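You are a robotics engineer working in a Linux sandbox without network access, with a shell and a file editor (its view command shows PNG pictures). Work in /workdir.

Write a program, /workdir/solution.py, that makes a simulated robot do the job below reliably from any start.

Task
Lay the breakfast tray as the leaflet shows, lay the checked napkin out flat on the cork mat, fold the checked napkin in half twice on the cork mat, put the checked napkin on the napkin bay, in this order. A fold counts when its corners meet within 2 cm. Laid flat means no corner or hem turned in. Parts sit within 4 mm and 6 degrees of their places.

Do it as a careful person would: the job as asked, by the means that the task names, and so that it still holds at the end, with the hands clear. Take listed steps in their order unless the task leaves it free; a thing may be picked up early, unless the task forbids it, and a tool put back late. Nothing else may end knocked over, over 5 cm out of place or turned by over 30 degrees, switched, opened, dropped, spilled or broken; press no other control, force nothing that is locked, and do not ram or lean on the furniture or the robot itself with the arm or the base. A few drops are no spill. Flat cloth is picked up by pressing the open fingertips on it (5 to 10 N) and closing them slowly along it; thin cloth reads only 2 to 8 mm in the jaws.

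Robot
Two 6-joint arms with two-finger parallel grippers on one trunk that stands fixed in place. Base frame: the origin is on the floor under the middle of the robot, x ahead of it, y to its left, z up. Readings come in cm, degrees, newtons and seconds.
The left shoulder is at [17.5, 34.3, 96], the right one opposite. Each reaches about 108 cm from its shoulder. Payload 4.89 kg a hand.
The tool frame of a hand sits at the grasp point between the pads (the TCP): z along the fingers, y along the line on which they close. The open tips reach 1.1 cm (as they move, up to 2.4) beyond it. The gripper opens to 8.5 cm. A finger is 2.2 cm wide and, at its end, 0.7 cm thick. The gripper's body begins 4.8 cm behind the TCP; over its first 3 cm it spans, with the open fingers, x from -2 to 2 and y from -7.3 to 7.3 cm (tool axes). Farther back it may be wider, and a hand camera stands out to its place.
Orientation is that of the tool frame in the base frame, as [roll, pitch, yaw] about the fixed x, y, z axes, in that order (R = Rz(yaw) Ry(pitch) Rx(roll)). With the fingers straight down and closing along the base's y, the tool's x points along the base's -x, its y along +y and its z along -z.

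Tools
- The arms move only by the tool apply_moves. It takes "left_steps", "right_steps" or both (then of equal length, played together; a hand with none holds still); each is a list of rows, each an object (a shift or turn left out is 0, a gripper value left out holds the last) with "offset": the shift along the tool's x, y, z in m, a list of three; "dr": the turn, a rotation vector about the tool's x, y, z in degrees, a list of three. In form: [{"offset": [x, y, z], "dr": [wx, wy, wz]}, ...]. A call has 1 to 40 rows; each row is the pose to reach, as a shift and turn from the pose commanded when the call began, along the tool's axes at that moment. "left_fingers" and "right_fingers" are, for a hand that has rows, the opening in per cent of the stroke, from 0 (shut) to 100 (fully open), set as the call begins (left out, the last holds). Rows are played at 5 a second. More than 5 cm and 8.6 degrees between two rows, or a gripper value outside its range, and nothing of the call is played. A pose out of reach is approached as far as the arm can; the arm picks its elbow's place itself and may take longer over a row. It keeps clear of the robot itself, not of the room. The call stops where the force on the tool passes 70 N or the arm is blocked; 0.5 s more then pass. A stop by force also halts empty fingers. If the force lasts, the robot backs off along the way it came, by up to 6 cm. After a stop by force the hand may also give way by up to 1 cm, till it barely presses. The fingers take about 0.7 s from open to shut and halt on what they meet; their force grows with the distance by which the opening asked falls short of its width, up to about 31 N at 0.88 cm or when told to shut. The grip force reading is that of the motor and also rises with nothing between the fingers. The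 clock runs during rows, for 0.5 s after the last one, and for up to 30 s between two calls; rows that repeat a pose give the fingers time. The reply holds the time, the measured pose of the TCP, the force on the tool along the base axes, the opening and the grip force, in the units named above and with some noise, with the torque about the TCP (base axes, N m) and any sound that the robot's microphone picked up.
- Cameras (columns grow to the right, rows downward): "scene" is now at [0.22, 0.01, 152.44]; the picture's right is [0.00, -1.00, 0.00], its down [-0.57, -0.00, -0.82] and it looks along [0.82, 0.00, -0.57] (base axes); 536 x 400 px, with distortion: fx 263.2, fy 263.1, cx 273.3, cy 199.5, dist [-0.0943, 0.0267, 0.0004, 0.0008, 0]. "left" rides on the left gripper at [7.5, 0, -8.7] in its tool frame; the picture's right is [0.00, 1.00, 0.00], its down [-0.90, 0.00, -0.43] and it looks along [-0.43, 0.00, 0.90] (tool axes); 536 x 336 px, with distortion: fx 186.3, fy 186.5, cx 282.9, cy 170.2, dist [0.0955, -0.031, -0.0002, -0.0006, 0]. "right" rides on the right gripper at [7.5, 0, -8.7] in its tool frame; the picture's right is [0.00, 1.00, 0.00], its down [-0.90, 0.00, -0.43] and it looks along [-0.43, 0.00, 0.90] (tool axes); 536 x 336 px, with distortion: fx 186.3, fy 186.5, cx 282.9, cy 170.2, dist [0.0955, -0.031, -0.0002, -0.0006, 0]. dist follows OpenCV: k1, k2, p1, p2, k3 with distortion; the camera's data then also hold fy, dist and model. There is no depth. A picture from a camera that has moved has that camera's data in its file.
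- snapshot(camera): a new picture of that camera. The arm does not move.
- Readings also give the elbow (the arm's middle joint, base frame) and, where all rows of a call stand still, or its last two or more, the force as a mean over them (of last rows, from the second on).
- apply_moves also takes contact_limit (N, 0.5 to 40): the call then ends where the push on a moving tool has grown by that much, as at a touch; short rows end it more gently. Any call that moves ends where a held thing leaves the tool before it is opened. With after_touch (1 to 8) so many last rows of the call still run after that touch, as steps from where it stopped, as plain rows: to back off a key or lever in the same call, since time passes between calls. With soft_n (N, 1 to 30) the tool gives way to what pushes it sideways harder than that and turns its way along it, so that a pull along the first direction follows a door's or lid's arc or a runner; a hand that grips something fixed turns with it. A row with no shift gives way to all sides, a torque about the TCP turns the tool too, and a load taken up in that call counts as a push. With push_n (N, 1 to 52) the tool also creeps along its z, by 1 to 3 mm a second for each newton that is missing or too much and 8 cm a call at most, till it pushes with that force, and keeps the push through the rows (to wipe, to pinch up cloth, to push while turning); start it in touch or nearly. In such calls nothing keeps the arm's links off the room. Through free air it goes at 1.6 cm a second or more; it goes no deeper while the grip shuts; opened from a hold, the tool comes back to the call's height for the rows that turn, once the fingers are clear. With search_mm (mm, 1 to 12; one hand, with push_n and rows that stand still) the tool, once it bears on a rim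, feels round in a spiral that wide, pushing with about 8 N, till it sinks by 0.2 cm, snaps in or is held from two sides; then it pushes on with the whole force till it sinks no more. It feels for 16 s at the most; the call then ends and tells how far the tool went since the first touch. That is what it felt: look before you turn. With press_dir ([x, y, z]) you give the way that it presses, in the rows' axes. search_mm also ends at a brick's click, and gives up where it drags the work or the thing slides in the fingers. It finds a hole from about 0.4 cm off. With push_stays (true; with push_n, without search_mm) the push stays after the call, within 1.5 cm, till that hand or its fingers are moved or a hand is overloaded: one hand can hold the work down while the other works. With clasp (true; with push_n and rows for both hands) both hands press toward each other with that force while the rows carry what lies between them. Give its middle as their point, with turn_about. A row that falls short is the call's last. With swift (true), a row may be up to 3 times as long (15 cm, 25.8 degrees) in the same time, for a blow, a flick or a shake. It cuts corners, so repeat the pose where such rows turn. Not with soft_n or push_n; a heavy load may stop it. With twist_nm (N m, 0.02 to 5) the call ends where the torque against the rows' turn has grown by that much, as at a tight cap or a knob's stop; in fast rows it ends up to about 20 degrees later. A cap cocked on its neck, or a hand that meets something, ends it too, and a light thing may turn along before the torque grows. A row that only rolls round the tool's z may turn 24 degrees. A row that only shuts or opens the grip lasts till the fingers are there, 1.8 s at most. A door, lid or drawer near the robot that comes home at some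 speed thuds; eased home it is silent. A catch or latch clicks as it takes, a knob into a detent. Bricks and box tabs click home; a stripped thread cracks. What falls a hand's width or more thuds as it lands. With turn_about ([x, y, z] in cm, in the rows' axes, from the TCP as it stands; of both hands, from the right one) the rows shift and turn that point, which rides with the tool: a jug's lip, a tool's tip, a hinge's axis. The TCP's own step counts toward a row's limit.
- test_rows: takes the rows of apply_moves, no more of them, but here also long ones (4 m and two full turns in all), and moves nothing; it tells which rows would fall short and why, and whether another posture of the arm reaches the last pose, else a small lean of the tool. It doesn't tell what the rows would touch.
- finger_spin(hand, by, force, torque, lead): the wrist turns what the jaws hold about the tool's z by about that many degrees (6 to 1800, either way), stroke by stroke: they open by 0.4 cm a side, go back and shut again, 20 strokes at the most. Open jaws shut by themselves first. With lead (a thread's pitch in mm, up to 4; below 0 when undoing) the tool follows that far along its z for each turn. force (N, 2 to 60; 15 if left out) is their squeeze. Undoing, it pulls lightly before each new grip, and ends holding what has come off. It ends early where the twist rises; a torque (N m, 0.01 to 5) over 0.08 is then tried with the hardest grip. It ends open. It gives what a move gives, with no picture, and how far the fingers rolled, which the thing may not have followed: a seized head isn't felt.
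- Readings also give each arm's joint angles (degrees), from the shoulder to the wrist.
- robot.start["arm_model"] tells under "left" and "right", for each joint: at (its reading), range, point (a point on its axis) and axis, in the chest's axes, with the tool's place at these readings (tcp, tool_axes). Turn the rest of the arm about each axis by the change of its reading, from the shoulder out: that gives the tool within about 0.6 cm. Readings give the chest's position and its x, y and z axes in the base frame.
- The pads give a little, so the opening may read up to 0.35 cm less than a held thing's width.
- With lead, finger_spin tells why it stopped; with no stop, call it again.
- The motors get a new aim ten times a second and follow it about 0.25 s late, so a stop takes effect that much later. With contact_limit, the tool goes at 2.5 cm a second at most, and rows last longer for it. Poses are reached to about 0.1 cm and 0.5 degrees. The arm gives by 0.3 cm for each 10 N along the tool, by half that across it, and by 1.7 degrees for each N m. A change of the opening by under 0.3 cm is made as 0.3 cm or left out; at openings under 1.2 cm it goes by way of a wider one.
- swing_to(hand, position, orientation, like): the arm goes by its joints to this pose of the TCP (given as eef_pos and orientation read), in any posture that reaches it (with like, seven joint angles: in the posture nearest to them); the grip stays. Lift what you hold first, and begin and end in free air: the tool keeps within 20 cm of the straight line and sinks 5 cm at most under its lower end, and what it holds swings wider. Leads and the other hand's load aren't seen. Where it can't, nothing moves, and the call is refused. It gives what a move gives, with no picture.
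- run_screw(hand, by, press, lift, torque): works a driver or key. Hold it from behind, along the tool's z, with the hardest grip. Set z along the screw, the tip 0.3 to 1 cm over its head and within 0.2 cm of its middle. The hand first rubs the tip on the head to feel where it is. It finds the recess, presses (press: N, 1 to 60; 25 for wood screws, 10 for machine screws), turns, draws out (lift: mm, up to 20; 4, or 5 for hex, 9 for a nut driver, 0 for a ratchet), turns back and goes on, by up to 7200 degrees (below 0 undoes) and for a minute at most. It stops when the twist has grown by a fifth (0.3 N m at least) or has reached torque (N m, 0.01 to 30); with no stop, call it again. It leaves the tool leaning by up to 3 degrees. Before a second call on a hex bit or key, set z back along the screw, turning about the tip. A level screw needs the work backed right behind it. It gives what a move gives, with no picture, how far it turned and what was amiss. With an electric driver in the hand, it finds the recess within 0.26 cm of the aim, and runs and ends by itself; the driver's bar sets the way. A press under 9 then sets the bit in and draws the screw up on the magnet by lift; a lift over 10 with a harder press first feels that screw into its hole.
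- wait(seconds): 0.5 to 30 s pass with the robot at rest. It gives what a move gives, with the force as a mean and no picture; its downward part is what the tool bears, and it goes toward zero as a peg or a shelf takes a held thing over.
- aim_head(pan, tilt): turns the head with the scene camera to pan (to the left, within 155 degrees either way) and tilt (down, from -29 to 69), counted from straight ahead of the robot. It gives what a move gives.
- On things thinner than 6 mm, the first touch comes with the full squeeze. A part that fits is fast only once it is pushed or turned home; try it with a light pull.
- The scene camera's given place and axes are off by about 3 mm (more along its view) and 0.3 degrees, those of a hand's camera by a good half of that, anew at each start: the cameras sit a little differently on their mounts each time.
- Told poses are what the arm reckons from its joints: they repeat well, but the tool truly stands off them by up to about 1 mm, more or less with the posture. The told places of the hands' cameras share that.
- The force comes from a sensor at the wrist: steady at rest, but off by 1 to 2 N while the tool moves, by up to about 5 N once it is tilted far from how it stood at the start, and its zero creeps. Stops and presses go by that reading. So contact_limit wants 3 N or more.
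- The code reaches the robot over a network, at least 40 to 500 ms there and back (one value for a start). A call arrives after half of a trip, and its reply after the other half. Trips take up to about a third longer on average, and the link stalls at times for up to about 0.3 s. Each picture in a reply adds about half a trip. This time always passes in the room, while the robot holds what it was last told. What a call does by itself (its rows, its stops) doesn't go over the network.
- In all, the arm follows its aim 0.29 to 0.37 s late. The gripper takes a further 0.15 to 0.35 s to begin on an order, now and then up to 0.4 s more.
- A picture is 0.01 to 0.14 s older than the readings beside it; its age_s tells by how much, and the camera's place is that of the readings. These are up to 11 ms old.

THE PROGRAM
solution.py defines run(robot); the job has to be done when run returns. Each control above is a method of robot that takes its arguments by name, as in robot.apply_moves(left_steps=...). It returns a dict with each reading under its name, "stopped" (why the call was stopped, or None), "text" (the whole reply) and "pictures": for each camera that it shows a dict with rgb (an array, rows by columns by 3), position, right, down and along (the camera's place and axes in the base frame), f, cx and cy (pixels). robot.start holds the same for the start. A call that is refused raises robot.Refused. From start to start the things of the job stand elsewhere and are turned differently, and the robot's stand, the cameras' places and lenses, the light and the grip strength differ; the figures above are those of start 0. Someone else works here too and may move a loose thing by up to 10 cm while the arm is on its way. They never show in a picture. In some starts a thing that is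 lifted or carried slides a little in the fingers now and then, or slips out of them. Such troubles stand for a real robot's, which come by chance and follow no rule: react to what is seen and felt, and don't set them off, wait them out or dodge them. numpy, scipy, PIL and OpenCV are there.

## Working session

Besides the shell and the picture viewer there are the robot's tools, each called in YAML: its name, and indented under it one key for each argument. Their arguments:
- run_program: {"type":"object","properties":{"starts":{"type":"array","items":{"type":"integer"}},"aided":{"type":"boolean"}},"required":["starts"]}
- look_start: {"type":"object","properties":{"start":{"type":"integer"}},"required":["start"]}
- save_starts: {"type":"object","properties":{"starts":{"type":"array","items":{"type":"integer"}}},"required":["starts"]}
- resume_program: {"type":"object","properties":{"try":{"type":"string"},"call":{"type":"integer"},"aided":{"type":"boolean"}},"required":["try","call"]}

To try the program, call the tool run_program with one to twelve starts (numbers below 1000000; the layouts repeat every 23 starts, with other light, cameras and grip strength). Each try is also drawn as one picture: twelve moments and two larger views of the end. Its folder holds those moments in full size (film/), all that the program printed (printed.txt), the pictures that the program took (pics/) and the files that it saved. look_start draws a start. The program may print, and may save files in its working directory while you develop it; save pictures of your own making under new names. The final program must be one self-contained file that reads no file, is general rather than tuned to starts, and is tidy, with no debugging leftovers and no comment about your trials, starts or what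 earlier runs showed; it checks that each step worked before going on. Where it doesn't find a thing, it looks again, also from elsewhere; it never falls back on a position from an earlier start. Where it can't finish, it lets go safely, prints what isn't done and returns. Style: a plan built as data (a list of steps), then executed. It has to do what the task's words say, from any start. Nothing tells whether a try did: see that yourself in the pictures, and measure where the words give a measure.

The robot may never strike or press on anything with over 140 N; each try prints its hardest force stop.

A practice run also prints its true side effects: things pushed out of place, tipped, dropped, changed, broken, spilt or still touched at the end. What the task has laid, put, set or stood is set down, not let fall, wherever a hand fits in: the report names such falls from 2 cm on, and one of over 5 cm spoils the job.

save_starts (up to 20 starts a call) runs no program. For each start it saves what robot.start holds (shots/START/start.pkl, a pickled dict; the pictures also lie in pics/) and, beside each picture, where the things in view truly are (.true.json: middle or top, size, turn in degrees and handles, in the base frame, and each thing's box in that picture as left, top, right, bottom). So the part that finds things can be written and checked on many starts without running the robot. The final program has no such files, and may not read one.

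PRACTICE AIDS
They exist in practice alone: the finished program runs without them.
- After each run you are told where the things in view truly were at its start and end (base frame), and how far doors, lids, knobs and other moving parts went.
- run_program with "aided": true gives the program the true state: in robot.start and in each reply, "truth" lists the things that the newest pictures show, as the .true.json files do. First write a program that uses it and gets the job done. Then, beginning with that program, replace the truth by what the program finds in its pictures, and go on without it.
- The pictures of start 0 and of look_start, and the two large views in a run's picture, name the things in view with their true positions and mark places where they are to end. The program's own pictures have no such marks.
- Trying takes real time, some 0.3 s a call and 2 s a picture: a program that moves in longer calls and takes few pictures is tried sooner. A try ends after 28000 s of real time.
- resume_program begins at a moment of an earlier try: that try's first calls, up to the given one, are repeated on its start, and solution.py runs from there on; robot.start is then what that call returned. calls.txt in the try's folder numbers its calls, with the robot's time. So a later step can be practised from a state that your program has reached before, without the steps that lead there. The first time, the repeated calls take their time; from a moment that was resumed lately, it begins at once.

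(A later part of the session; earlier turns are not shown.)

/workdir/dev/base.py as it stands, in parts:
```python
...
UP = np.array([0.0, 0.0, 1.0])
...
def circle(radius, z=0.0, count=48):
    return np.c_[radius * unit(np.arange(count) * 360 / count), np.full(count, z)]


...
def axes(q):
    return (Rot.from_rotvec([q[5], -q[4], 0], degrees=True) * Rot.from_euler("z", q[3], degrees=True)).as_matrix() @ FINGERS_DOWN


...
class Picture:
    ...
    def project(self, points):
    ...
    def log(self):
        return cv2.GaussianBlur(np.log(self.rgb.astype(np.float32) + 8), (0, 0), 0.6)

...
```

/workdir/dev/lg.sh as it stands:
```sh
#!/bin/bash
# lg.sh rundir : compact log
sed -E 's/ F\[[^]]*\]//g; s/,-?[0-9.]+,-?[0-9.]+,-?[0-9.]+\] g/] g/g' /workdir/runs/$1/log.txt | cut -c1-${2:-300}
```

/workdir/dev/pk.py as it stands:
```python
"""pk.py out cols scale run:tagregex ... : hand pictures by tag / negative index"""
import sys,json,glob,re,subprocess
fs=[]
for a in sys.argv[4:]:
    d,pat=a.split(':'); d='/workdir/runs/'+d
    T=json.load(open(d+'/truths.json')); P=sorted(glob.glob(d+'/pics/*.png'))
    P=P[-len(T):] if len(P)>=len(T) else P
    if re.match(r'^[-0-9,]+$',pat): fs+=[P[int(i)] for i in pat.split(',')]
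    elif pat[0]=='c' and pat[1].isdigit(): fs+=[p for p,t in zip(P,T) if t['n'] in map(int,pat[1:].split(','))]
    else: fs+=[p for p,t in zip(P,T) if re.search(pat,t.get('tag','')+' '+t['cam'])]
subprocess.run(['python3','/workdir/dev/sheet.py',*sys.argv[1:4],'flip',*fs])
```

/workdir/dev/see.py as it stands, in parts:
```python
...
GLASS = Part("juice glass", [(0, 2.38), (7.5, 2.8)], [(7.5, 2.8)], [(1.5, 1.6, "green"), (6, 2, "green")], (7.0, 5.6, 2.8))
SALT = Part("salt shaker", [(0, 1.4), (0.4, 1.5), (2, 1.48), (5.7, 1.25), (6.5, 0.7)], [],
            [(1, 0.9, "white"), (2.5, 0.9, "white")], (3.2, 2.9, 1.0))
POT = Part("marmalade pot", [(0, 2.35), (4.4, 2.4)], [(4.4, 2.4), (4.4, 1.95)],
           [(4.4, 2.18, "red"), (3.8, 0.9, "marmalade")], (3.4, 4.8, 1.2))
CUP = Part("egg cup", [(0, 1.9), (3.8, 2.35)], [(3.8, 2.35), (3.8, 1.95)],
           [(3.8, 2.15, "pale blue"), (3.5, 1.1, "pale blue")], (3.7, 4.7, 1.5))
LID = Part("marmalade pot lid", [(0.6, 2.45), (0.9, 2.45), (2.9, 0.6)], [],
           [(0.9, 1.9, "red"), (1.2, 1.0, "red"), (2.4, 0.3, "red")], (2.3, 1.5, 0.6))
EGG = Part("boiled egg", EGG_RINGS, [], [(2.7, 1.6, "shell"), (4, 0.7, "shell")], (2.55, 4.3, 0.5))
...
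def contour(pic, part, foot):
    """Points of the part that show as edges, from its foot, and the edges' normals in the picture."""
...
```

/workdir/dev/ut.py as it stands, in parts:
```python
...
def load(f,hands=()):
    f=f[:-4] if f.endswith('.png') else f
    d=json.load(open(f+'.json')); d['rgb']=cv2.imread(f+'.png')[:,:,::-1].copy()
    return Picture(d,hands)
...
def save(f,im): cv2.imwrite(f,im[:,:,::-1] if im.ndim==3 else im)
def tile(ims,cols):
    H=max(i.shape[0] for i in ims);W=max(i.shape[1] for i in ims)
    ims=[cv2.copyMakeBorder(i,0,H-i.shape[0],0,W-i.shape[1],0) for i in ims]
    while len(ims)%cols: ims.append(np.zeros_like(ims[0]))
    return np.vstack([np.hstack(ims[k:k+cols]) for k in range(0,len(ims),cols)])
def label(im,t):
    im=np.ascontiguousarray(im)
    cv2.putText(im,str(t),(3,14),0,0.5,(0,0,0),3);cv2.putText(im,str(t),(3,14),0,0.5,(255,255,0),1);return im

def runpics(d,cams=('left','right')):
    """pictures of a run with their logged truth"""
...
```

```bash
cd /workdir; ls runs | grep -E '^02[12]'; for s in 0 18; do echo == $s; ./dev/lg.sh 022_start$s 220; done; cat shots/0/pics/000_scene.true.json | python3 -c "
import json,sys
d=json.load(sys.stdin)
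for t in d['things']: print({k:v for k,v in t.items() if k not in ('box',)})
" | cut -c1-420
```

```text
021_start0
021_start18
021_start26
021_start33
021_start58
021_start6
022_start0
022_start18
022_start26
022_start33
022_start58
022_start6
== 0
[21.5 c13] mount [0.22, -0.12, 0.0] [-0.08, 0.01, -0.01] 14 rms 0.02 wells [[99.13, 32.29], [99.55, 22.31], [90.56, 32.49], [91.0, 22.54]]
[24.6 c15]   sight salt shaker [93.21, 45.53, 74.4] 0.62
[24.6 c15]   sight juice glass [98.11, 51.89, 74.4] 0.4
[24.6 c15]   sight egg cup [79.79, 51.85, 74.4] 0.65
[24.6 c15]   sight marmalade pot [87.83, 52.39, 74.4] 0.63
[24.6 c15]   sight boiled egg [78.77, 36.31, 74.7] 0.22
[24.6 c15]   sight marmalade pot lid [84.39, 45.35, 74.4] 0.59
[27.8 c17]   sight boiled egg [85.51, 36.63, 74.7] 0.23
[31.4 c19]   sight boiled egg [87.71, 35.89, 74.7] 0.38
[31.4 c19]   grips [92.85, 45.52, 78.86, 2.32, 15.99, 0.65] 1.5 [99.2, 22.38, 79.06, -11.89, 15.66, -3.3] 1.5
[34.6 c21]   sight salt shaker [93.19, 45.49, 74.4] 0.56
[40.1 c24]   sight salt shaker [94.07, 45.49, 74.4] 0.46
[40.1 c24] TROUBLE the salt shaker is no longer between the fingers
[42.1 c25]   grips [93.72, 45.41, 78.86, 12.27, 15.63, 3.4] 1.43 [99.2, 22.38, 79.06, -11.89, 15.66, -3.3] 1.5
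[45.1 c28]   sight salt shaker [93.21, 45.47, 74.4] 0.51
[45.1 c28]   grips [92.85, 45.46, 78.86, 2.28, 15.99, 0.64] 1.5 [99.2, 22.38, 79.06, -11.89, 15.66, -3.3] 1.5
[47.2 c30]   sight salt shaker [93.19, 45.49, 74.4] 0.56
[52.7 c33]   sight salt shaker [94.09, 45.51, 74.4] 0.44
[52.7 c33] TROUBLE the salt shaker is no longer between the fingers
[54.7 c34]   grips [93.74, 45.43, 78.86, 12.28, 15.63, 3.4] 1.43 [99.2, 22.38, 79.06, -11.89, 15.66, -3.3] 1.5
[57.8 c37]   sight salt shaker [93.21, 45.49, 74.4] 0.52
[57.8 c37]   grips [92.85, 45.48, 78.86, 2.29, 15.99, 0.64] 1.5 [99.2, 22.38, 79.06, -11.89, 15.66, -3.3] 1.5
[59.9 c39]   sight salt shaker [93.19, 45.49, 74.4] 0.57
[65.3 c42]   sight salt shaker [94.19, 45.49, 74.4] 0.44
[65.3 c42] TROUBLE the salt shaker is no longer between the fingers
[67.3 c43]   grips [98.29, 51.91, 80.56, 6.13, 11.93, 1.28] 1.5 [99.31, 32.27, 80.76, -5.95, 11.94, -1.24] 1.5
[70.3 c46]   sight juice glass [98.35, 51.91, 74.4] 0.34
[74.9 c49]   sight juice glass [98.59, 51.95, 74.4] 0.36
[77.7 c50] gripped: l [98.5,52.0,80.6] g5.47/30.7 [[75.4,-9.8,74.1],[85.2,-18.0,74.3],[80.0,-14.5,78.3],[72.6,-2.9,74.1]] 0.19
[77.7 c50]   carry at 82.1
[81.6 c51] carried: l [99.4,32.2,88.1] g5.47/30.8 [[75.4,-9.8,74.1],[85.2,-18.0,74.3],[80.0,-14.5,78.3],[72.6,-2.9,74.1]] 0.19
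[87.0 c53]    stop: stopped in row 14 (left hand): the force on the tool changed by as much as was asked; the commanded pose now l
[88.2 c54] touched -0.03: l [99.2,32.3,80.8] g5.47/30.7 [[75.4,-9.8,74.1],[85.2,-18.0,74.3],[80.0,-14.5,78.3],[72.6,-2.9,74.1]] 0.19
[93.3 c58]   sight juice glass [102.43, 31.95, 74.6] 0.19
[93.3 c58] LAID juice glass None ([99.1, 32.2, 78.4], 0, [74.6, 82.1])
[93.3 c58] TROUBLE the juice glass does not sit in its place
[98.2 c61]   sight juice glass None 0
[100.9 c63]   sight juice glass None 0
[104.3 c65]   sight juice glass [98.95, 32.39, 74.4] 0.43
[104.3 c65]   grips [99.13, 32.37, 80.56, -5.9, 11.94, -1.23] 1.5 [99.31, 32.27, 80.76, -5.95, 11.94, -1.24] 1.5
[107.5 c67]   sight juice glass [99.39, 32.27, 74.4] 0.26
[110.7 c69]   sight juice glass None 0
[113.3 c71]   sight juice glass None 0
[116.8 c73]   sight juice glass [98.89, 32.39, 74.4] 0.41
[116.8 c73]   grips [99.07, 32.37, 80.56, -5.91, 11.94, -1.23] 1.5 [99.31, 32.27, 80.76, -5.95, 11.94, -1.24] 1.5
[120.1 c75]   sight juice glass [99.33, 32.29, 74.4] 0.27
[123.2 c77]   sight juice glass None 0
[125.9 c79]   sight juice glass None 0
[129.3 c81]   sight juice glass [98.89, 32.39, 74.4] 0.42
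[129.3 c81]   grips [99.07, 32.37, 80.56, -5.91, 11.94, -1.23] 1.5 [99.31, 32.27, 80.76, -5.95, 11.94, -1.24] 1.5
[132.6 c83]   sight juice glass [99.33, 32.29, 74.4] 0.28
[135.6 c85]   sight juice glass None 0
[138.2 c87]   sight juice glass None 0
[141.7 c89]   sight juice glass [98.89, 32.39, 74.4] 0.42
[141.7 c89]   grips [99.07, 32.37, 80.56, -5.91, 11.94, -1.23] 1.5 [99.31, 32.27, 80.76, -5.95, 11.94, -1.24] 1.5
[144.9 c91]   sight juice glass [99.33, 32.27, 74.4] 0.26
[144.9 c91] TROUBLE the juice glass does not stay where it is seen
[150.0 c94]   sight juice glass None 0
[152.7 c96]   sight juice glass None 0
[156.1 c98]   sight juice glass [98.93, 32.39, 74.4] 0.42
[156.1 c98]   grips [99.11, 32.37, 80.56, -5.9, 11.94, -1.23] 1.5 [99.31, 32.27, 80.76, -5.95, 11.94, -1.24] 1.5
[159.3 c100]   sight juice glass [99.37, 32.29, 74.4] 0.28
[162.4 c102]   sight juice glass None 0
[165.1 c104]   sight juice glass None 0
[168.5 c106]   sight juice glass [98.91, 32.39, 74.4] 0.43
[168.5 c106]   grips [99.09, 32.37, 80.56, -5.91, 11.94, -1.23] 1.5 [99.31, 32.27, 80.76, -5.95, 11.94, -1.24] 1.5
[171.9 c108]   sight juice glass [99.35, 32.29, 74.4] 0.27
[174.9 c110]   sight juice glass None 0
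[177.6 c112]   sight juice glass None 0
[181.0 c114]   sight juice glass [98.89, 32.41, 74.4] 0.42
[181.0 c114]   grips [99.07, 32.39, 80.56, -5.89, 11.94, -1.23] 1.5 [99.31, 32.27, 80.76, -5.95, 11.94, -1.24] 1.5
[184.3 c116]   sight juice glass [99.33, 32.25, 74.4] 0.27
[187.2 c118]   sight juice glass None 0
[189.9 c120]   sight juice glass None 0
[193.4 c122]   sight juice glass [98.91, 32.39, 74.4] 0.42
[193.4 c122]   grips [99.09, 32.37, 80.56, -5.91, 11.94, -1.23] 1.5 [99.31, 32.27, 80.76, -5.95, 11.94, -1.24] 1.5
[196.6 c124]   sight juice glass [99.35, 32.31, 74.4] 0.27
[196.6 c124] TROUBLE the juice glass does not stay where it is seen
[199.1 c125]   grips [79.79, 51.85, 78.7, 7.6, 0.0, 0.0] 1.47 [90.56, 32.49, 78.9, -36.42, 0.0, 0.0] 1.3
[201.9 c127]   sight egg cup [79.75, 51.83, 74.4] 0.6
[207.4 c130]   sight egg cup [79.69, 51.81, 74.4] 0.53
[210.2 c131] gripped: l [79.8,51.8,78.7] g4.64/30.7 [[75.4,-9.8,74.1],[85.2,-18.0,74.3],[80.0,-14.5,78.3],[72.6,-2.9,74.1]] 0.19
[210.2 c131]   carry at 81.6
[213.9 c132] carried: l [90.6,32.4,85.8] g4.64/30.8 [[75.4,-9.8,74.1],[85.2,-18.0,74.3],[80.0,-14.5,78.3],[72.6,-2.9,74.1]] 0.19
[218.7 c134]    stop: stopped in row 12 (left hand): the force on the tool changed by as much as was asked; the commanded pose now l
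[219.9 c135] touched 0.01: l [90.6,32.5,78.9] g4.64/31.0 [[75.4,-9.8,74.1],[85.2,-18.0,74.3],[80.0,-14.5,78.3],[72.6,-2.9,74.1]] 0.19
[224.8 c139]   sight egg cup [90.6, 32.49, 74.6] 0.68
[224.8 c139] LAID egg cup [0.04, 0.0, 0.0] ([90.7, 32.5, 76.5], 0, [74.6, 78.4])
[224.8 c139]   grips [87.83, 52.39, 78.69, 7.24, 0.0, 0.0] 1.48 [91.0, 22.54, 78.89, -12.9, 0.0, 0.0] 1.5
[227.9 c141]   sight marmalade pot [87.85, 52.33, 74.4] 0.61
[233.3 c144]   sight marmalade pot [87.77, 52.27, 74.4] 0.45
[236.2 c145] gripped: l [87.8,52.3,78.8] g4.73/30.2 [[75.4,-9.8,74.1],[85.2,-18.0,74.3],[80.0,-14.5,78.3],[72.6,-2.9,74.1]] 0.19
[236.2 c145]   carry at 81.6
[239.0 c146]    stop: stopped in row 11 (left hand): the held thing left the tool; the commanded pose is now the measured one
[239.0 c146] TROUBLE stopped in row 11 (left hand): the held thing left the tool; the commanded pose is now the measured one
[243.7 c149]   sight marmalade pot [89.55, 40.73, 74.4] 0.45
[243.7 c149]   grips [89.55, 40.73, 78.69, -90.87, 0.0, 0.0] 0.57 [91.0, 22.54, 78.89, -12.9, 0.0, 0.0] 1.5
[248.1 c151]   sight marmalade pot [89.71, 41.01, 74.4] 0.33
[253.5 c154]   sight marmalade pot [89.49, 39.51, 74.4] 0.21
[253.5 c154] TROUBLE the marmalade pot is no longer between the fingers
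[255.6 c155]   grips [89.49, 39.51, 78.69, 78.29, 0.0, 0.0] 0.94 [91.0, 22.54, 78.89, -12.9, 0.0, 0.0] 1.5
[263.0 c158]   sight marmalade pot [89.73, 40.53, 74.4] 0.55
[263.0 c158]   grips [89.73, 40.53, 78.69, -91.01, 0.0, 0.0] 0.81 [91.0, 22.54, 78.89, -12.9, 0.0, 0.0] 1.5
[269.4 c160]   sight marmalade pot [89.73, 41.03, 74.4] 0.34
[274.9 c163]   sight marmalade pot [89.47, 39.53, 74.4] 0.21
[274.9 c163] TROUBLE the marmalade pot is no longer between the fingers
[276.9 c164]   grips [87.71, 35.89, 78.91, 65.72, 0.0, 0.0] 1.03 [90.6, 32.49, 80.81, -36.41, 0.0, 0.0] 1.3
[283.8 c167]   sight boiled egg [96.03, 23.93, 74.7] 0.21
[287.3 c169]   sight boiled egg [80.61, 36.45, 74.7] 0.23
[290.0 c171]   sight boiled egg [85.81, 36.67, 74.7] 0.24
[293.6 c173]   sight boiled egg [70.91, 47.11, 74.7] 0.63
[293.6 c173]   grips [70.91, 47.11, 78.91, 4.5, 0.0, 0.0] 1.5 [90.6, 32.49, 80.81, -36.41, 0.0, 0.0] 1.3
[296.4 c175]   sight boiled egg [70.63, 47.03, 74.7] 0.59
[301.9 c178]   sight boiled egg [70.57, 47.03, 74.7] 0.45
[304.7 c179] gripped: l [70.7,47.0,78.9] g4.23/30.5 [[75.4,-9.8,74.1],[85.2,-18.0,74.3],[80.0,-14.5,78.3],[72.6,-2.9,74.1]] 0.19
[304.7 c179]   carry at 80.3
[308.6 c180] carried: l [90.6,32.5,84.4] g4.23/30.5 [[75.4,-9.8,74.1],[85.2,-18.0,74.3],[80.0,-14.5,78.3],[72.6,-2.9,74.1]] 0.19
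[312.4 c182]    stop: stopped in row 9 (left hand): the force on the tool changed by as much as was asked; the commanded pose now li
[313.6 c183] touched 0.71: l [90.7,32.4,81.5] g4.23/31.0 [[75.4,-9.8,74.1],[85.2,-18.0,74.3],[80.0,-14.5,78.3],[72.6,-2.9,74.1]] 0.19
[318.6 c187]   sight boiled egg [87.96, 36.03, 76.6] 0.29
[318.6 c187] LAID boiled egg [-2.64, 3.54, 0.0] ([90.7, 32.4, 79.9], 1, [77.1, 82.7])
[318.6 c187] TROUBLE the boiled egg does not sit in its place
[318.6 c187]   grips [84.39, 45.35, 78.48, 2.45, 0.0, 0.0] 1.5 [89.47, 39.53, 82.38, 68.31, 0.0, 0.0] 0.5
[321.6 c189]   sight marmalade pot lid [84.45, 45.31, 74.4] 0.61
[327.6 c192]   sight marmalade pot lid [84.41, 45.29, 74.4] 0.5
[330.5 c193] gripped: l [84.5,45.4,78.5] g1.6/30.9 [[75.4,-9.8,74.1],[85.2,-18.0,74.3],[80.0,-14.5,78.3],[72.6,-2.9,74.1]] 0.19
[330.5 c193]   carry at 83.5
[334.3 c194] carried: l [89.5,39.6,87.5] g1.6/30.9 [[75.4,-9.8,74.1],[85.2,-18.0,74.3],[80.0,-14.5,78.3],[72.6,-2.9,74.1]] 0.19
[338.6 c196]    stop: stopped in row 10 (left hand): the force on the tool changed by as much as was asked; the commanded pose now l
[339.8 c197] touched 0.42: l [89.5,39.5,82.8] g1.6/31.0 [[75.4,-9.8,74.1],[85.2,-18.0,74.3],[80.0,-14.5,78.3],[72.6,-2.9,74.1]] 0.19
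[357.2 c198] searched -0.06 : l [89.6,38.7,82.4] g1.56/30.6 [[75.4,-9.8,74.1],[85.2,-18.0,74.3],[80.0,-14.5,78.3],[72.6,-2.9,74.1]] 0.19
[363.1 c202]   sight marmalade pot lid [89.01, 36.29, 78.3] 0.39
[363.1 c202] LAID marmalade pot lid [-0.46, -3.24, 0.0] ([89.7, 36.1, 77.4], 34, [74.4, 80.4])
[363.1 c202] TROUBLE the marmalade pot lid does not sit in its place
== 18
[22.0 c13] mount [0.06, -0.1, -0.03] [-0.11, -0.03, -0.02] 13 rms 0.02 wells [[99.19, 42.26], [99.58, 32.19], [90.55, 42.48], [90.94, 32.43]]
[25.3 c15]   sight salt shaker [93.98, 53.86, 74.4] 0.62
[25.3 c15]   sight juice glass [98.6, 60.6, 74.4] 0.4
[25.3 c15]   sight egg cup [78.08, 60.24, 74.4] 0.68
[25.3 c15]   sight marmalade pot [88.36, 60.38, 74.4] 0.58
[25.3 c15]   sight boiled egg [71.58, 54.02, 74.7] 0.69
[25.3 c15]   sight marmalade pot lid [82.98, 54.2, 74.4] 0.59
[25.3 c15]   grips [93.71, 53.82, 78.88, 7.68, 11.89, 1.6] 1.5 [99.31, 32.22, 79.08, -5.99, 11.93, -1.25] 1.5
[28.7 c17]   sight salt shaker [94.1, 53.9, 74.4] 0.54
[34.2 c20]   sight salt shaker [94.92, 53.98, 74.4] 0.46
[34.2 c20] TROUBLE the salt shaker is no longer between the fingers
[36.3 c21]   grips [94.66, 53.9, 78.88, 17.67, 11.43, 3.64] 1.43 [99.31, 32.22, 79.08, -5.99, 11.93, -1.25] 1.5
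[39.4 c24]   sight salt shaker [94.08, 53.88, 74.4] 0.55
[39.4 c24]   grips [93.81, 53.84, 78.88, 7.68, 11.89, 1.6] 1.5 [99.31, 32.22, 79.08, -5.99, 11.93, -1.25] 1.5
[41.7 c26]   sight salt shaker [94.08, 53.86, 74.4] 0.54
[47.2 c29]   sight salt shaker [94.5, 53.94, 74.4] 0.46
[50.0 c30] gripped: l [93.8,53.8,78.9] g2.81/19.4 [[78.1,8.1,74.3],[84.1,-4.2,74.3],[79.5,1.4,78.1],[77.2,15.2,74.1]] 0.19
[50.0 c30]   carry at 77.1
[53.5 c31] carried: l [99.2,32.6,81.8] g2.5/19.5 [[78.1,8.1,74.1],[84.1,-4.2,74.3],[79.5,1.2,77.9],[76.9,15.0,74.1]] 0.18
[56.1 c33]    stop: stopped in row 3 (left hand): the force on the tool changed by as much as was asked; the commanded pose now li
[57.3 c34] touched 2.73: l [99.3,32.4,81.8] g2.54/19.9 [[78.1,8.1,74.1],[84.1,-4.2,74.3],[79.5,1.2,77.9],[76.9,15.0,74.1]] 0.18
[74.8 c35] searched 2.51 : l [99.3,32.0,81.6] g2.42/20.1 [[78.0,8.1,74.1],[84.1,-4.2,74.3],[79.5,0.9,77.7],[76.4,14.6,74.1]] 0.18
[80.8 c39]   sight salt shaker [99.02, 32.31, 74.6] 0.59
[80.8 c39] LAID salt shaker [-0.56, 0.12, 0.0] ([99.2, 32.4, 77.6], 0, [74.4, 80.9])
[80.8 c39] TROUBLE the salt shaker does not sit in its place
[80.8 c39]   grips [98.77, 60.64, 80.56, 11.36, 11.77, 2.36] 1.5 [99.37, 42.27, 80.76, 0.16, 12.0, 0.03] 1.5
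[84.0 c41]   sight juice glass None 0
[86.7 c43]   sight juice glass None 0
[89.4 c45]   sight juice glass None 0
[92.8 c47]   sight juice glass None 0
[95.5 c49]   sight juice glass [105.46, 38.34, 74.4] 0.44
[95.5 c49]   grips [105.86, 38.33, 80.64, -2.11, 27.98, -1.03] 1.5 [99.59, 42.27, 80.84, 0.16, 28.0, 0.08] 1.5
[98.6 c51]   sight juice glass [106.3, 38.44, 74.4] 0.31
[98.6 c51]   grips [106.7, 38.43, 80.64, -2.03, 27.98, -0.99] 1.5 [99.59, 42.27, 80.84, 0.16, 28.0, 0.08] 1.5
[100.5 c53]   sight juice glass [106.34, 38.4, 74.4] 0.27
[103.7 c55]   sight juice glass None 0
[106.4 c57]   sight juice glass None 0
[109.8 c59]   sight juice glass None 0
[112.5 c61]   sight juice glass [105.44, 38.34, 74.4] 0.43
[112.5 c61]   grips [105.84, 38.33, 80.64, -2.11, 27.98, -1.03] 1.5 [99.59, 42.27, 80.84, 0.16, 28.0, 0.08] 1.5
[115.5 c63]   sight juice glass [106.68, 38.24, 74.4] 0.27
[115.5 c63] TROUBLE the juice glass does not stay where it is seen
[120.9 c66]   sight juice glass None 0
[123.6 c68]   sight juice glass None 0
[127.0 c70]   sight juice glass None 0
[129.7 c72]   sight juice glass [105.46, 38.4, 74.4] 0.43
[129.7 c72]   grips [105.86, 38.39, 80.64, -2.07, 27.98, -1.01] 1.5 [99.59, 42.27, 80.84, 0.16, 28.0, 0.08] 1.5
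[132.6 c74]   sight juice glass [106.3, 38.4, 74.4] 0.32
[132.6 c74]   grips [106.7, 38.39, 80.64, -2.06, 27.98, -1.0] 1.5 [99.59, 42.27, 80.84, 0.16, 28.0, 0.08] 1.5
[134.5 c76]   sight juice glass [107.96, 37.98, 74.4] 0.27
[137.8 c78]   sight juice glass None 0
[140.4 c80]   sight juice glass None 0
[143.8 c82]   sight juice glass None 0
[146.6 c84]   sight juice glass [105.42, 38.38, 74.4] 0.42
[146.6 c84]   grips [105.77, 38.37, 80.62, -2.09, 23.98, -0.87] 1.5 [99.54, 42.27, 80.82, 0.16, 24.0, 0.07] 1.5
[149.6 c86]   sight juice glass [106.8, 38.38, 74.4] 0.27
[152.8 c88]   sight juice glass None 0
[155.4 c90]   sight juice glass None 0
[158.9 c92]   sight juice glass None 0
[161.6 c94]   sight juice glass [105.5, 38.42, 74.4] 0.43
[161.6 c94]   grips [105.9, 38.41, 80.64, -2.06, 27.98, -1.01] 1.5 [99.59, 42.27, 80.84, 0.16, 28.0, 0.08] 1.5
[164.6 c96]   sight juice glass [106.34, 38.44, 74.4] 0.32
[164.6 c96] TROUBLE the juice glass does not stay where it is seen
[166.9 c97]   grips [106.74, 38.43, 80.64, -2.03, 27.98, -0.99] 1.5 [99.59, 42.27, 80.84, 0.16, 28.0, 0.08] 1.5
[168.6 c99]   sight juice glass [106.84, 38.36, 74.4] 0.27
[171.8 c101]   sight juice glass None 0
[174.5 c103]   sight juice glass None 0
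[177.9 c105]   sight juice glass None 0
[180.5 c107]   sight juice glass [105.5, 38.42, 74.4] 0.43
[180.5 c107]   grips [105.9, 38.41, 80.64, -2.06, 27.98, -1.01] 1.5 [99.59, 42.27, 80.84, 0.16, 28.0, 0.08] 1.5
[183.5 c109]   sight juice glass [106.36, 38.42, 74.4] 0.32
[183.5 c109]   grips [106.76, 38.41, 80.64, -2.04, 27.98, -1.0] 1.5 [99.59, 42.27, 80.84, 0.16, 28.0, 0.08] 1.5
[185.4 c111]   sight juice glass [107.7, 38.08, 74.4] 0.26
[188.8 c113]   sight juice glass None 0
[191.5 c115]   sight juice glass None 0
[194.9 c117]   sight juice glass None 0
[197.6 c119]   sight juice glass [105.56, 38.34, 74.4] 0.42
[197.6 c119]   grips [105.96, 38.33, 80.64, -2.11, 27.98, -1.03] 1.5 [99.59, 42.27, 80.84, 0.16, 28.0, 0.08] 1.5
[200.7 c121]   sight juice glass [106.4, 38.42, 74.4] 0.3
[200.7 c121] TROUBLE the juice glass does not stay where it is seen
[203.2 c122]   grips [78.08, 60.24, 78.7, 4.2, 0.0, 0.0] 1.4 [90.55, 42.48, 78.9, 0.32, 0.0, 0.0] 1.5
[206.3 c124]   sight egg cup None 0
[208.9 c126]   sight egg cup [86.32, 45.82, 74.4] 0.6
[208.9 c126]   grips [86.32, 45.82, 78.7, 2.72, 0.0, 0.0] 1.5 [90.55, 42.48, 78.9, 0.32, 0.0, 0.0] 1.5
[212.0 c128]   sight egg cup [86.44, 45.82, 74.4] 0.64
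[217.5 c131]   sight egg cup [86.46, 45.82, 74.4] 0.58
[220.4 c132] gripped: l [86.4,45.7,78.7] g4.64/20.0 [[78.0,8.1,74.1],[84.1,-4.2,74.3],[79.5,0.9,77.7],[76.4,14.6,74.1]] 0.18
[220.4 c132]   carry at 77.1
[222.7 c133] carried: l [90.5,42.5,81.3] g4.64/19.5 [[78.0,8.1,74.1],[84.1,-4.2,74.3],[79.5,0.9,77.7],[76.4,14.6,74.1]] 0.18
[227.4 c135]    stop: stopped in row 14 (left hand): the force on the tool changed by as much as was asked; the commanded pose now l
[228.7 c136] touched -0.17: l [90.6,42.5,78.7] g4.64/19.4 [[78.0,8.1,74.1],[84.1,-4.2,74.3],[79.5,0.9,77.7],[76.4,14.6,74.1]] 0.18
[233.8 c140]   sight egg cup [90.41, 42.48, 74.6] 0.66
[233.8 c140] LAID egg cup [-0.14, 0.0, 0.0] ([90.6, 42.5, 76.3], 0, [74.4, 78.2])
[233.8 c140]   grips [88.36, 60.38, 78.69, 12.58, 0.0, 0.0] 1.5 [90.94, 32.43, 78.89, -6.43, 0.0, 0.0] 1.5
[236.5 c142]   sight marmalade pot None 0
[238.9 c144]   sight marmalade pot None 0
[241.6 c146]   sight marmalade pot None 0
[245.1 c148]   sight marmalade pot [95.68, 42.14, 74.4] 0.54
[245.1 c148]   grips [95.68, 42.14, 78.69, 0.09, 0.0, 0.0] 1.5 [90.94, 32.43, 78.89, -6.43, 0.0, 0.0] 1.5
[248.2 c150]   sight marmalade pot [95.84, 42.0, 74.4] 0.64
[253.7 c153]   sight marmalade pot [95.84, 42.02, 74.4] 0.46
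[256.3 c154] gripped: l [95.9,42.0,78.7] g4.72/19.6 [[78.0,8.1,74.1],[84.1,-4.2,74.3],[79.5,0.9,77.7],[76.4,14.6,74.1]] 0.18
[256.3 c154]   carry at 79.6
[259.2 c155] carried: l [91.0,32.4,84.0] g4.72/19.3 [[78.0,8.1,74.1],[84.1,-4.2,74.3],[79.5,0.9,77.7],[76.4,14.6,74.1]] 0.18
[262.7 c157]    stop: stopped in row 7 (left hand): the force on the tool changed by as much as was asked; the commanded pose now li
[263.9 c158] touched 1.20: l [90.9,32.4,80.1] g4.72/19.5 [[78.0,8.1,74.1],[84.1,-4.2,74.3],[79.5,0.9,77.7],[76.4,14.6,74.1]] 0.18
[281.4 c159] searched 1.16 : l [91.0,32.4,80.1] g4.72/19.4 [[78.0,8.1,74.1],[84.1,-4.2,74.3],[79.5,0.9,77.7],[76.4,14.6,74.1]] 0.18
[287.3 c163]   sight marmalade pot [91.26, 31.49, 74.6] 0.51
[287.3 c163] LAID marmalade pot [0.32, -0.94, 0.0] ([90.8, 31.9, 77.9], 13, [75.1, 80.6])
[287.3 c163] TROUBLE the marmalade pot does not sit in its place
[287.3 c163]   grips [71.58, 54.02, 78.91, 10.39, 0.0, 0.0] 1.5 [90.41, 42.48, 80.81, 0.32, 0.0, 0.0] 1.5
[290.5 c165]   sight boiled egg [77.86, 42.54, 74.7] 0.55
[290.5 c165]   grips [77.86, 42.54, 78.91, 0.43, 0.0, 0.0] 1.5 [90.41, 42.48, 80.81, 0.32, 0.0, 0.0] 1.5
[293.0 c167]   sight boiled egg [77.9, 42.48, 74.7] 0.6
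[298.5 c170]   sight boiled egg [77.92, 42.52, 74.7] 0.56
[301.4 c171] gripped: l [77.9,42.5,78.9] g4.25/20.0 [[78.0,8.1,74.1],[84.1,-4.2,74.3],[79.5,0.9,77.7],[76.4,14.6,74.1]] 0.18
[301.4 c171]   carry at 79.8
[304.4 c172] carried: l [90.3,42.5,84.0] g4.25/20.1 [[78.0,8.1,74.1],[84.1,-4.2,74.3],[79.5,0.9,77.7],[76.4,14.6,74.1]] 0.18
[308.7 c174]    stop: stopped in row 11 (left hand): the force on the tool changed by as much as was asked; the commanded pose now l
[310.0 c175] touched 0.21: l [90.4,42.5,81.0] g4.25/19.9 [[78.0,8.1,74.1],[84.1,-4.2,74.3],[79.5,0.9,77.7],[76.4,14.6,74.1]] 0.18
[315.0 c179]   sight boiled egg [90.55, 42.46, 76.6] 0.51
[315.0 c179] LAID boiled egg [0.14, -0.02, 0.0] ([90.6, 42.6, 79.7], 4, [76.8, 82.7])
[315.0 c179]   grips [82.98, 54.2, 78.48, 9.01, 0.0, 0.0] 1.5 [91.26, 31.49, 82.58, -7.03, 0.0, 0.0] 1.5
[317.6 c181]   sight marmalade pot lid None 0
[320.2 c183]   sight marmalade pot lid None 0
[322.9 c185]   sight marmalade pot lid None 0
[326.3 c187]   sight marmalade pot lid None 0
[329.0 c189]   sight marmalade pot lid [88.52, 38.02, 74.4] 0.59
[329.0 c189]   grips [88.52, 38.02, 78.48, 67.24, 0.0, 0.0] 1.02 [91.26, 31.49, 82.58, -7.03, 0.0, 0.0] 1.5
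[332.8 c191]   sight marmalade pot lid [88.68, 38.1, 74.4] 0.64
[338.3 c194]   sight marmalade pot lid [88.7, 38.12, 74.4] 0.54
[341.2 c195] gripped: l [88.8,38.1,78.5] g1.6/19.7 [[78.0,8.1,74.1],[84.1,-4.2,74.3],[79.5,0.9,77.7],[76.4,14.6,74.1]] 0.18
[341.2 c195]   carry at 83.2
[345.3 c196] carried: l [91.2,31.6,87.3] g1.6/19.7 [[78.0,8.1,74.1],[84.1,-4.2,74.3],[79.5,0.9,77.7],[76.4,14.6,74.1]] 0.18
[348.3 c198]    stop: stopped in row 4 (left hand): the force on the tool changed by as much as was asked; the commanded pose now li
[349.6 c199] touched 1.74: l [91.3,31.4,84.4] g1.6/20.0 [[78.0,8.1,74.1],[84.1,-4.2,74.3],[79.5,0.9,77.7],[76.4,14.6,74.1]] 0.18
[367.1 c200] searched 0.73 : l [91.1,31.8,83.4] g1.6/19.8 [[78.0,8.1,74.1],[84.1,-4.2,74.3],[79.5,0.9,77.7],[76.4,14.6,74.1]] 0.18
[372.7 c204]   sight marmalade pot lid [91.5, 31.33, 78.5] 0.42
[372.7 c204] LAID marmalade pot lid [0.24, -0.16, 0.0] ([90.8, 31.2, 80.8], 12, [78.8, 82.9])
[372.7 c204] TROUBLE the marmalade pot lid does not sit in its place
{'name': 'juice glass', 'centre': [98.5, 51.9, 78.2], 'size': [5.6, 5.5, 7.5], 'yaw': -1.0, 'tilt': 0, 'foot_top_z': [74.4, 81.9]}
{'name': 'salt shaker', 'centre': [93.3, 45.5, 77.6], 'size': [3.0, 3.0, 6.5], 'yaw': -1.0, 'tilt': 0, 'foot_top_z': [74.4, 80.9]}
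{'name': 'marmalade pot', 'centre': [88.0, 52.3, 76.6], 'size': [4.8, 4.8, 4.4], 'yaw': -1.0, 'tilt': 0, 'foot_top_z': [74.4, 78.8]}
{'name': 'egg cup', 'centre': [79.9, 51.8, 76.3], 'size': [4.7, 4.7, 3.8], 'yaw': 94.0, 'tilt': 0, 'foot_top_z': [74.4, 78.2]}
{'name': 'marmalade pot lid', 'centre': [84.5, 45.3, 75.9], 'size': [4.9, 4.9, 2.9], 'yaw': 177.0, 'tilt': 3, 'foot_top_z': [74.4, 77.5]}
{'name': 'boiled egg', 'centre': [70.9, 47.0, 77.5], 'size': [4.3, 4.3, 5.6], 'yaw': -1.0, 'tilt': 0, 'foot_top_z': [74.7, 80.3]}
{'name': 'checked napkin', 'centre': [82.2, -10.0, 76.2], 'corners': [[82.6, 1.3, 74.9], [72.6, -2.9, 74.1], [78.9, -16.9, 74.8], [88.4, -14.8, 74.4]], 'top_z': 80.0, 'own_corners': [[75.4, -9.8, 74.1], [85.2, -18.0, 74.3], [80.0, -14.5, 78.3], [72.6, -2.9, 74.1]], 'lies_open': 0.19}
{'name': 'cork mat', 'top': [85.0, -7.0, 74.0], 'size': [43.0, 43.0], 'yaw': -90.0}
{'name': 'napkin bay', 'top': [76.6, 27.5, 74.6], 'size': [19.6, 19.6], 'yaw': -90.0}
```

View /workdir/start0/pics/000_scene.png

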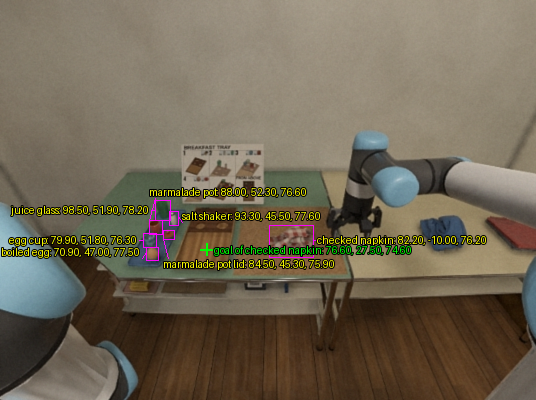

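```bash
cd /workdir/dev; cat sheet.py; python3 pk.py /workdir/tmp/a.png 3 1.0 022_start0:c15,21,24,46,49,58,65,149,187
```

```text
#!/usr/bin/env python3
"""sheet.py out cols scale [flip] files..."""
import sys,cv2,numpy as np,os
out,cols,sc=sys.argv[1],int(sys.argv[2]),float(sys.argv[3]); fs=sys.argv[4:]
flip=fs[0]=='flip'
if flip: fs=fs[1:]
ims=[]
for f in fs:
    im=cv2.imread(f)
    if flip and 'scene' not in f: im=im[::-1,::-1].copy()
    im=cv2.resize(im,None,fx=sc,fy=sc,interpolation=cv2.INTER_CUBIC if sc>1 else cv2.INTER_AREA)
    p=f.split('/'); lab=(p[-3].split('_')[-1].replace('start','s')+' ' if len(p)>2 and p[-2] in('pics','film') else (p[-2].split('_')[-1].replace('start','s')+' ' if len(p)>1 else ''))+p[-1][:-4]
    cv2.putText(im,lab,(3,13),0,0.45,(0,0,0),3);cv2.putText(im,lab,(3,13),0,0.45,(0,255,255),1)
    ims.append(im)
H=max(i.shape[0] for i in ims);W=max(i.shape[1] for i in ims)
ims=[cv2.copyMakeBorder(i,0,H-i.shape[0],0,W-i.shape[1],0) for i in ims]
while len(ims)%cols: ims.append(np.zeros_like(ims[0]))
cv2.imwrite(out,np.vstack([np.hstack(ims[k:k+cols]) for k in range(0,len(ims),cols)]))
```

View /workdir/tmp/a.png

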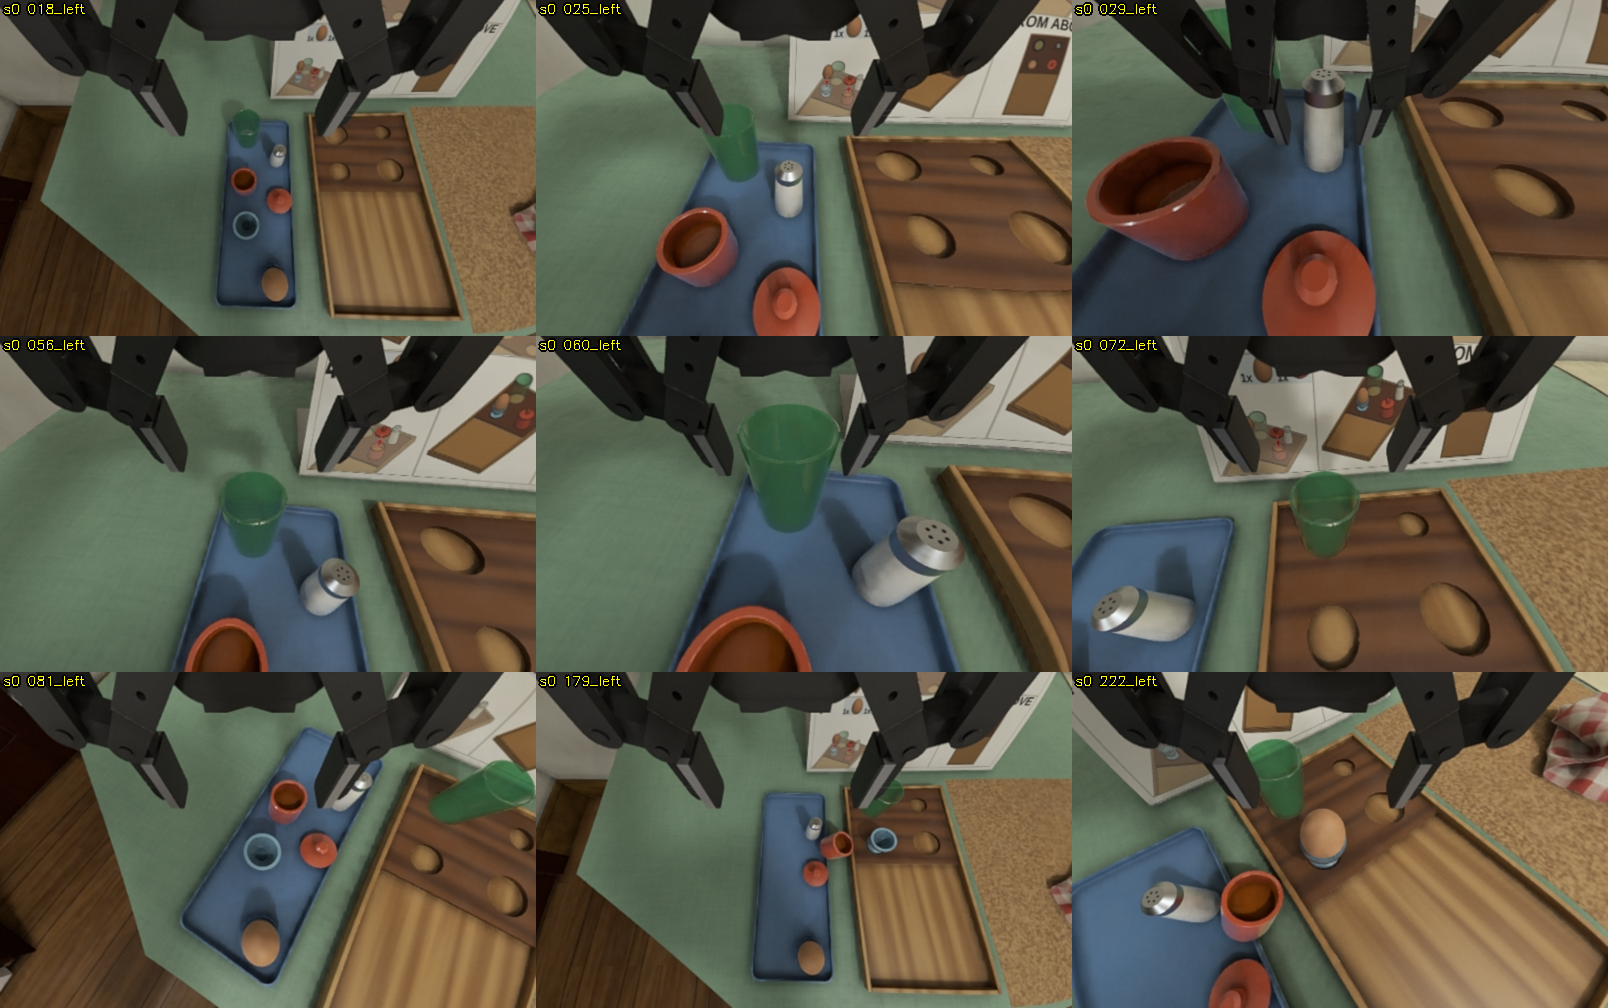

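```bash
cd /workdir/dev; cat > t11.py <<'E'
from ut import *
import re
np.set_printoptions(suppress=True,linewidth=200,precision=2)
def calibrated(d):
    m=re.search(r'c(\d+)\] mount (\[.*?\]) (\[.*?\])',open(d+'/log.txt').read())
    c0,sh,tu=int(m.group(1)),np.array(eval(m.group(2))),np.radians(eval(m.group(3)))
    for p in runpics(d,('left',)):
        r=axes(np.array(p.t['q']['left'])); p.pos=p.pos+r@sh; p.R=Rot.from_rotvec(r@tu).apply(p.R)
        yield p
def crop(p,part,foot,sc=4,half=60,tag='',pts=None):
    c=p.project(foot+part.height/2*UP).astype(int)
    im=cv2.copyMakeBorder(p.rgb,200,200,200,200,0)[c[1]+200-half:c[1]+200+half,c[0]+200-half:c[0]+200+half]
    im=cv2.resize(np.clip(im*1.3,0,255).astype(np.uint8),None,fx=sc,fy=sc,interpolation=cv2.INTER_CUBIC)
    px=p.project(foot+contour(p,part,foot)[0] if pts is None else pts)
    for x in (px-c+half+0.5)*sc-0.5: cv2.circle(im,tuple(int(round(k)) for k in x),1,(255,255,0),-1)
    return label(im[::-1,::-1],tag)
if __name__=='__main__':
    P={p.t['n']:p for p in calibrated('/workdir/runs/022_start0')}
    L=[(24,SALT,[93.3,45.5,74.4]),(49,SALT,[93.3,45.5,74.4]),(49,GLASS,[98.5,51.9,74.4]),(58,GLASS,[99.1,32.2,74.6]),(130,CUP,[79.8,51.8,74.4]),(144,POT,[87.9,52.3,74.4]),(178,EGG,[70.8,47.0,74.7]),(187,EGG,[90.7,32.4,77.1]),(192,LID,[84.5,45.3,74.4]),(24,LID,[84.5,45.3,74.4]),(24,POT,[87.9,52.3,74.4]),(139,CUP,[90.6,32.5,74.6])]
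    save('/workdir/tmp/a.png',tile([crop(P[n],part,np.array(f),3,68,f"{n} {part.name}") for n,part,f in L],4))
E
python3 t11.py
```

```text
(no output)
```

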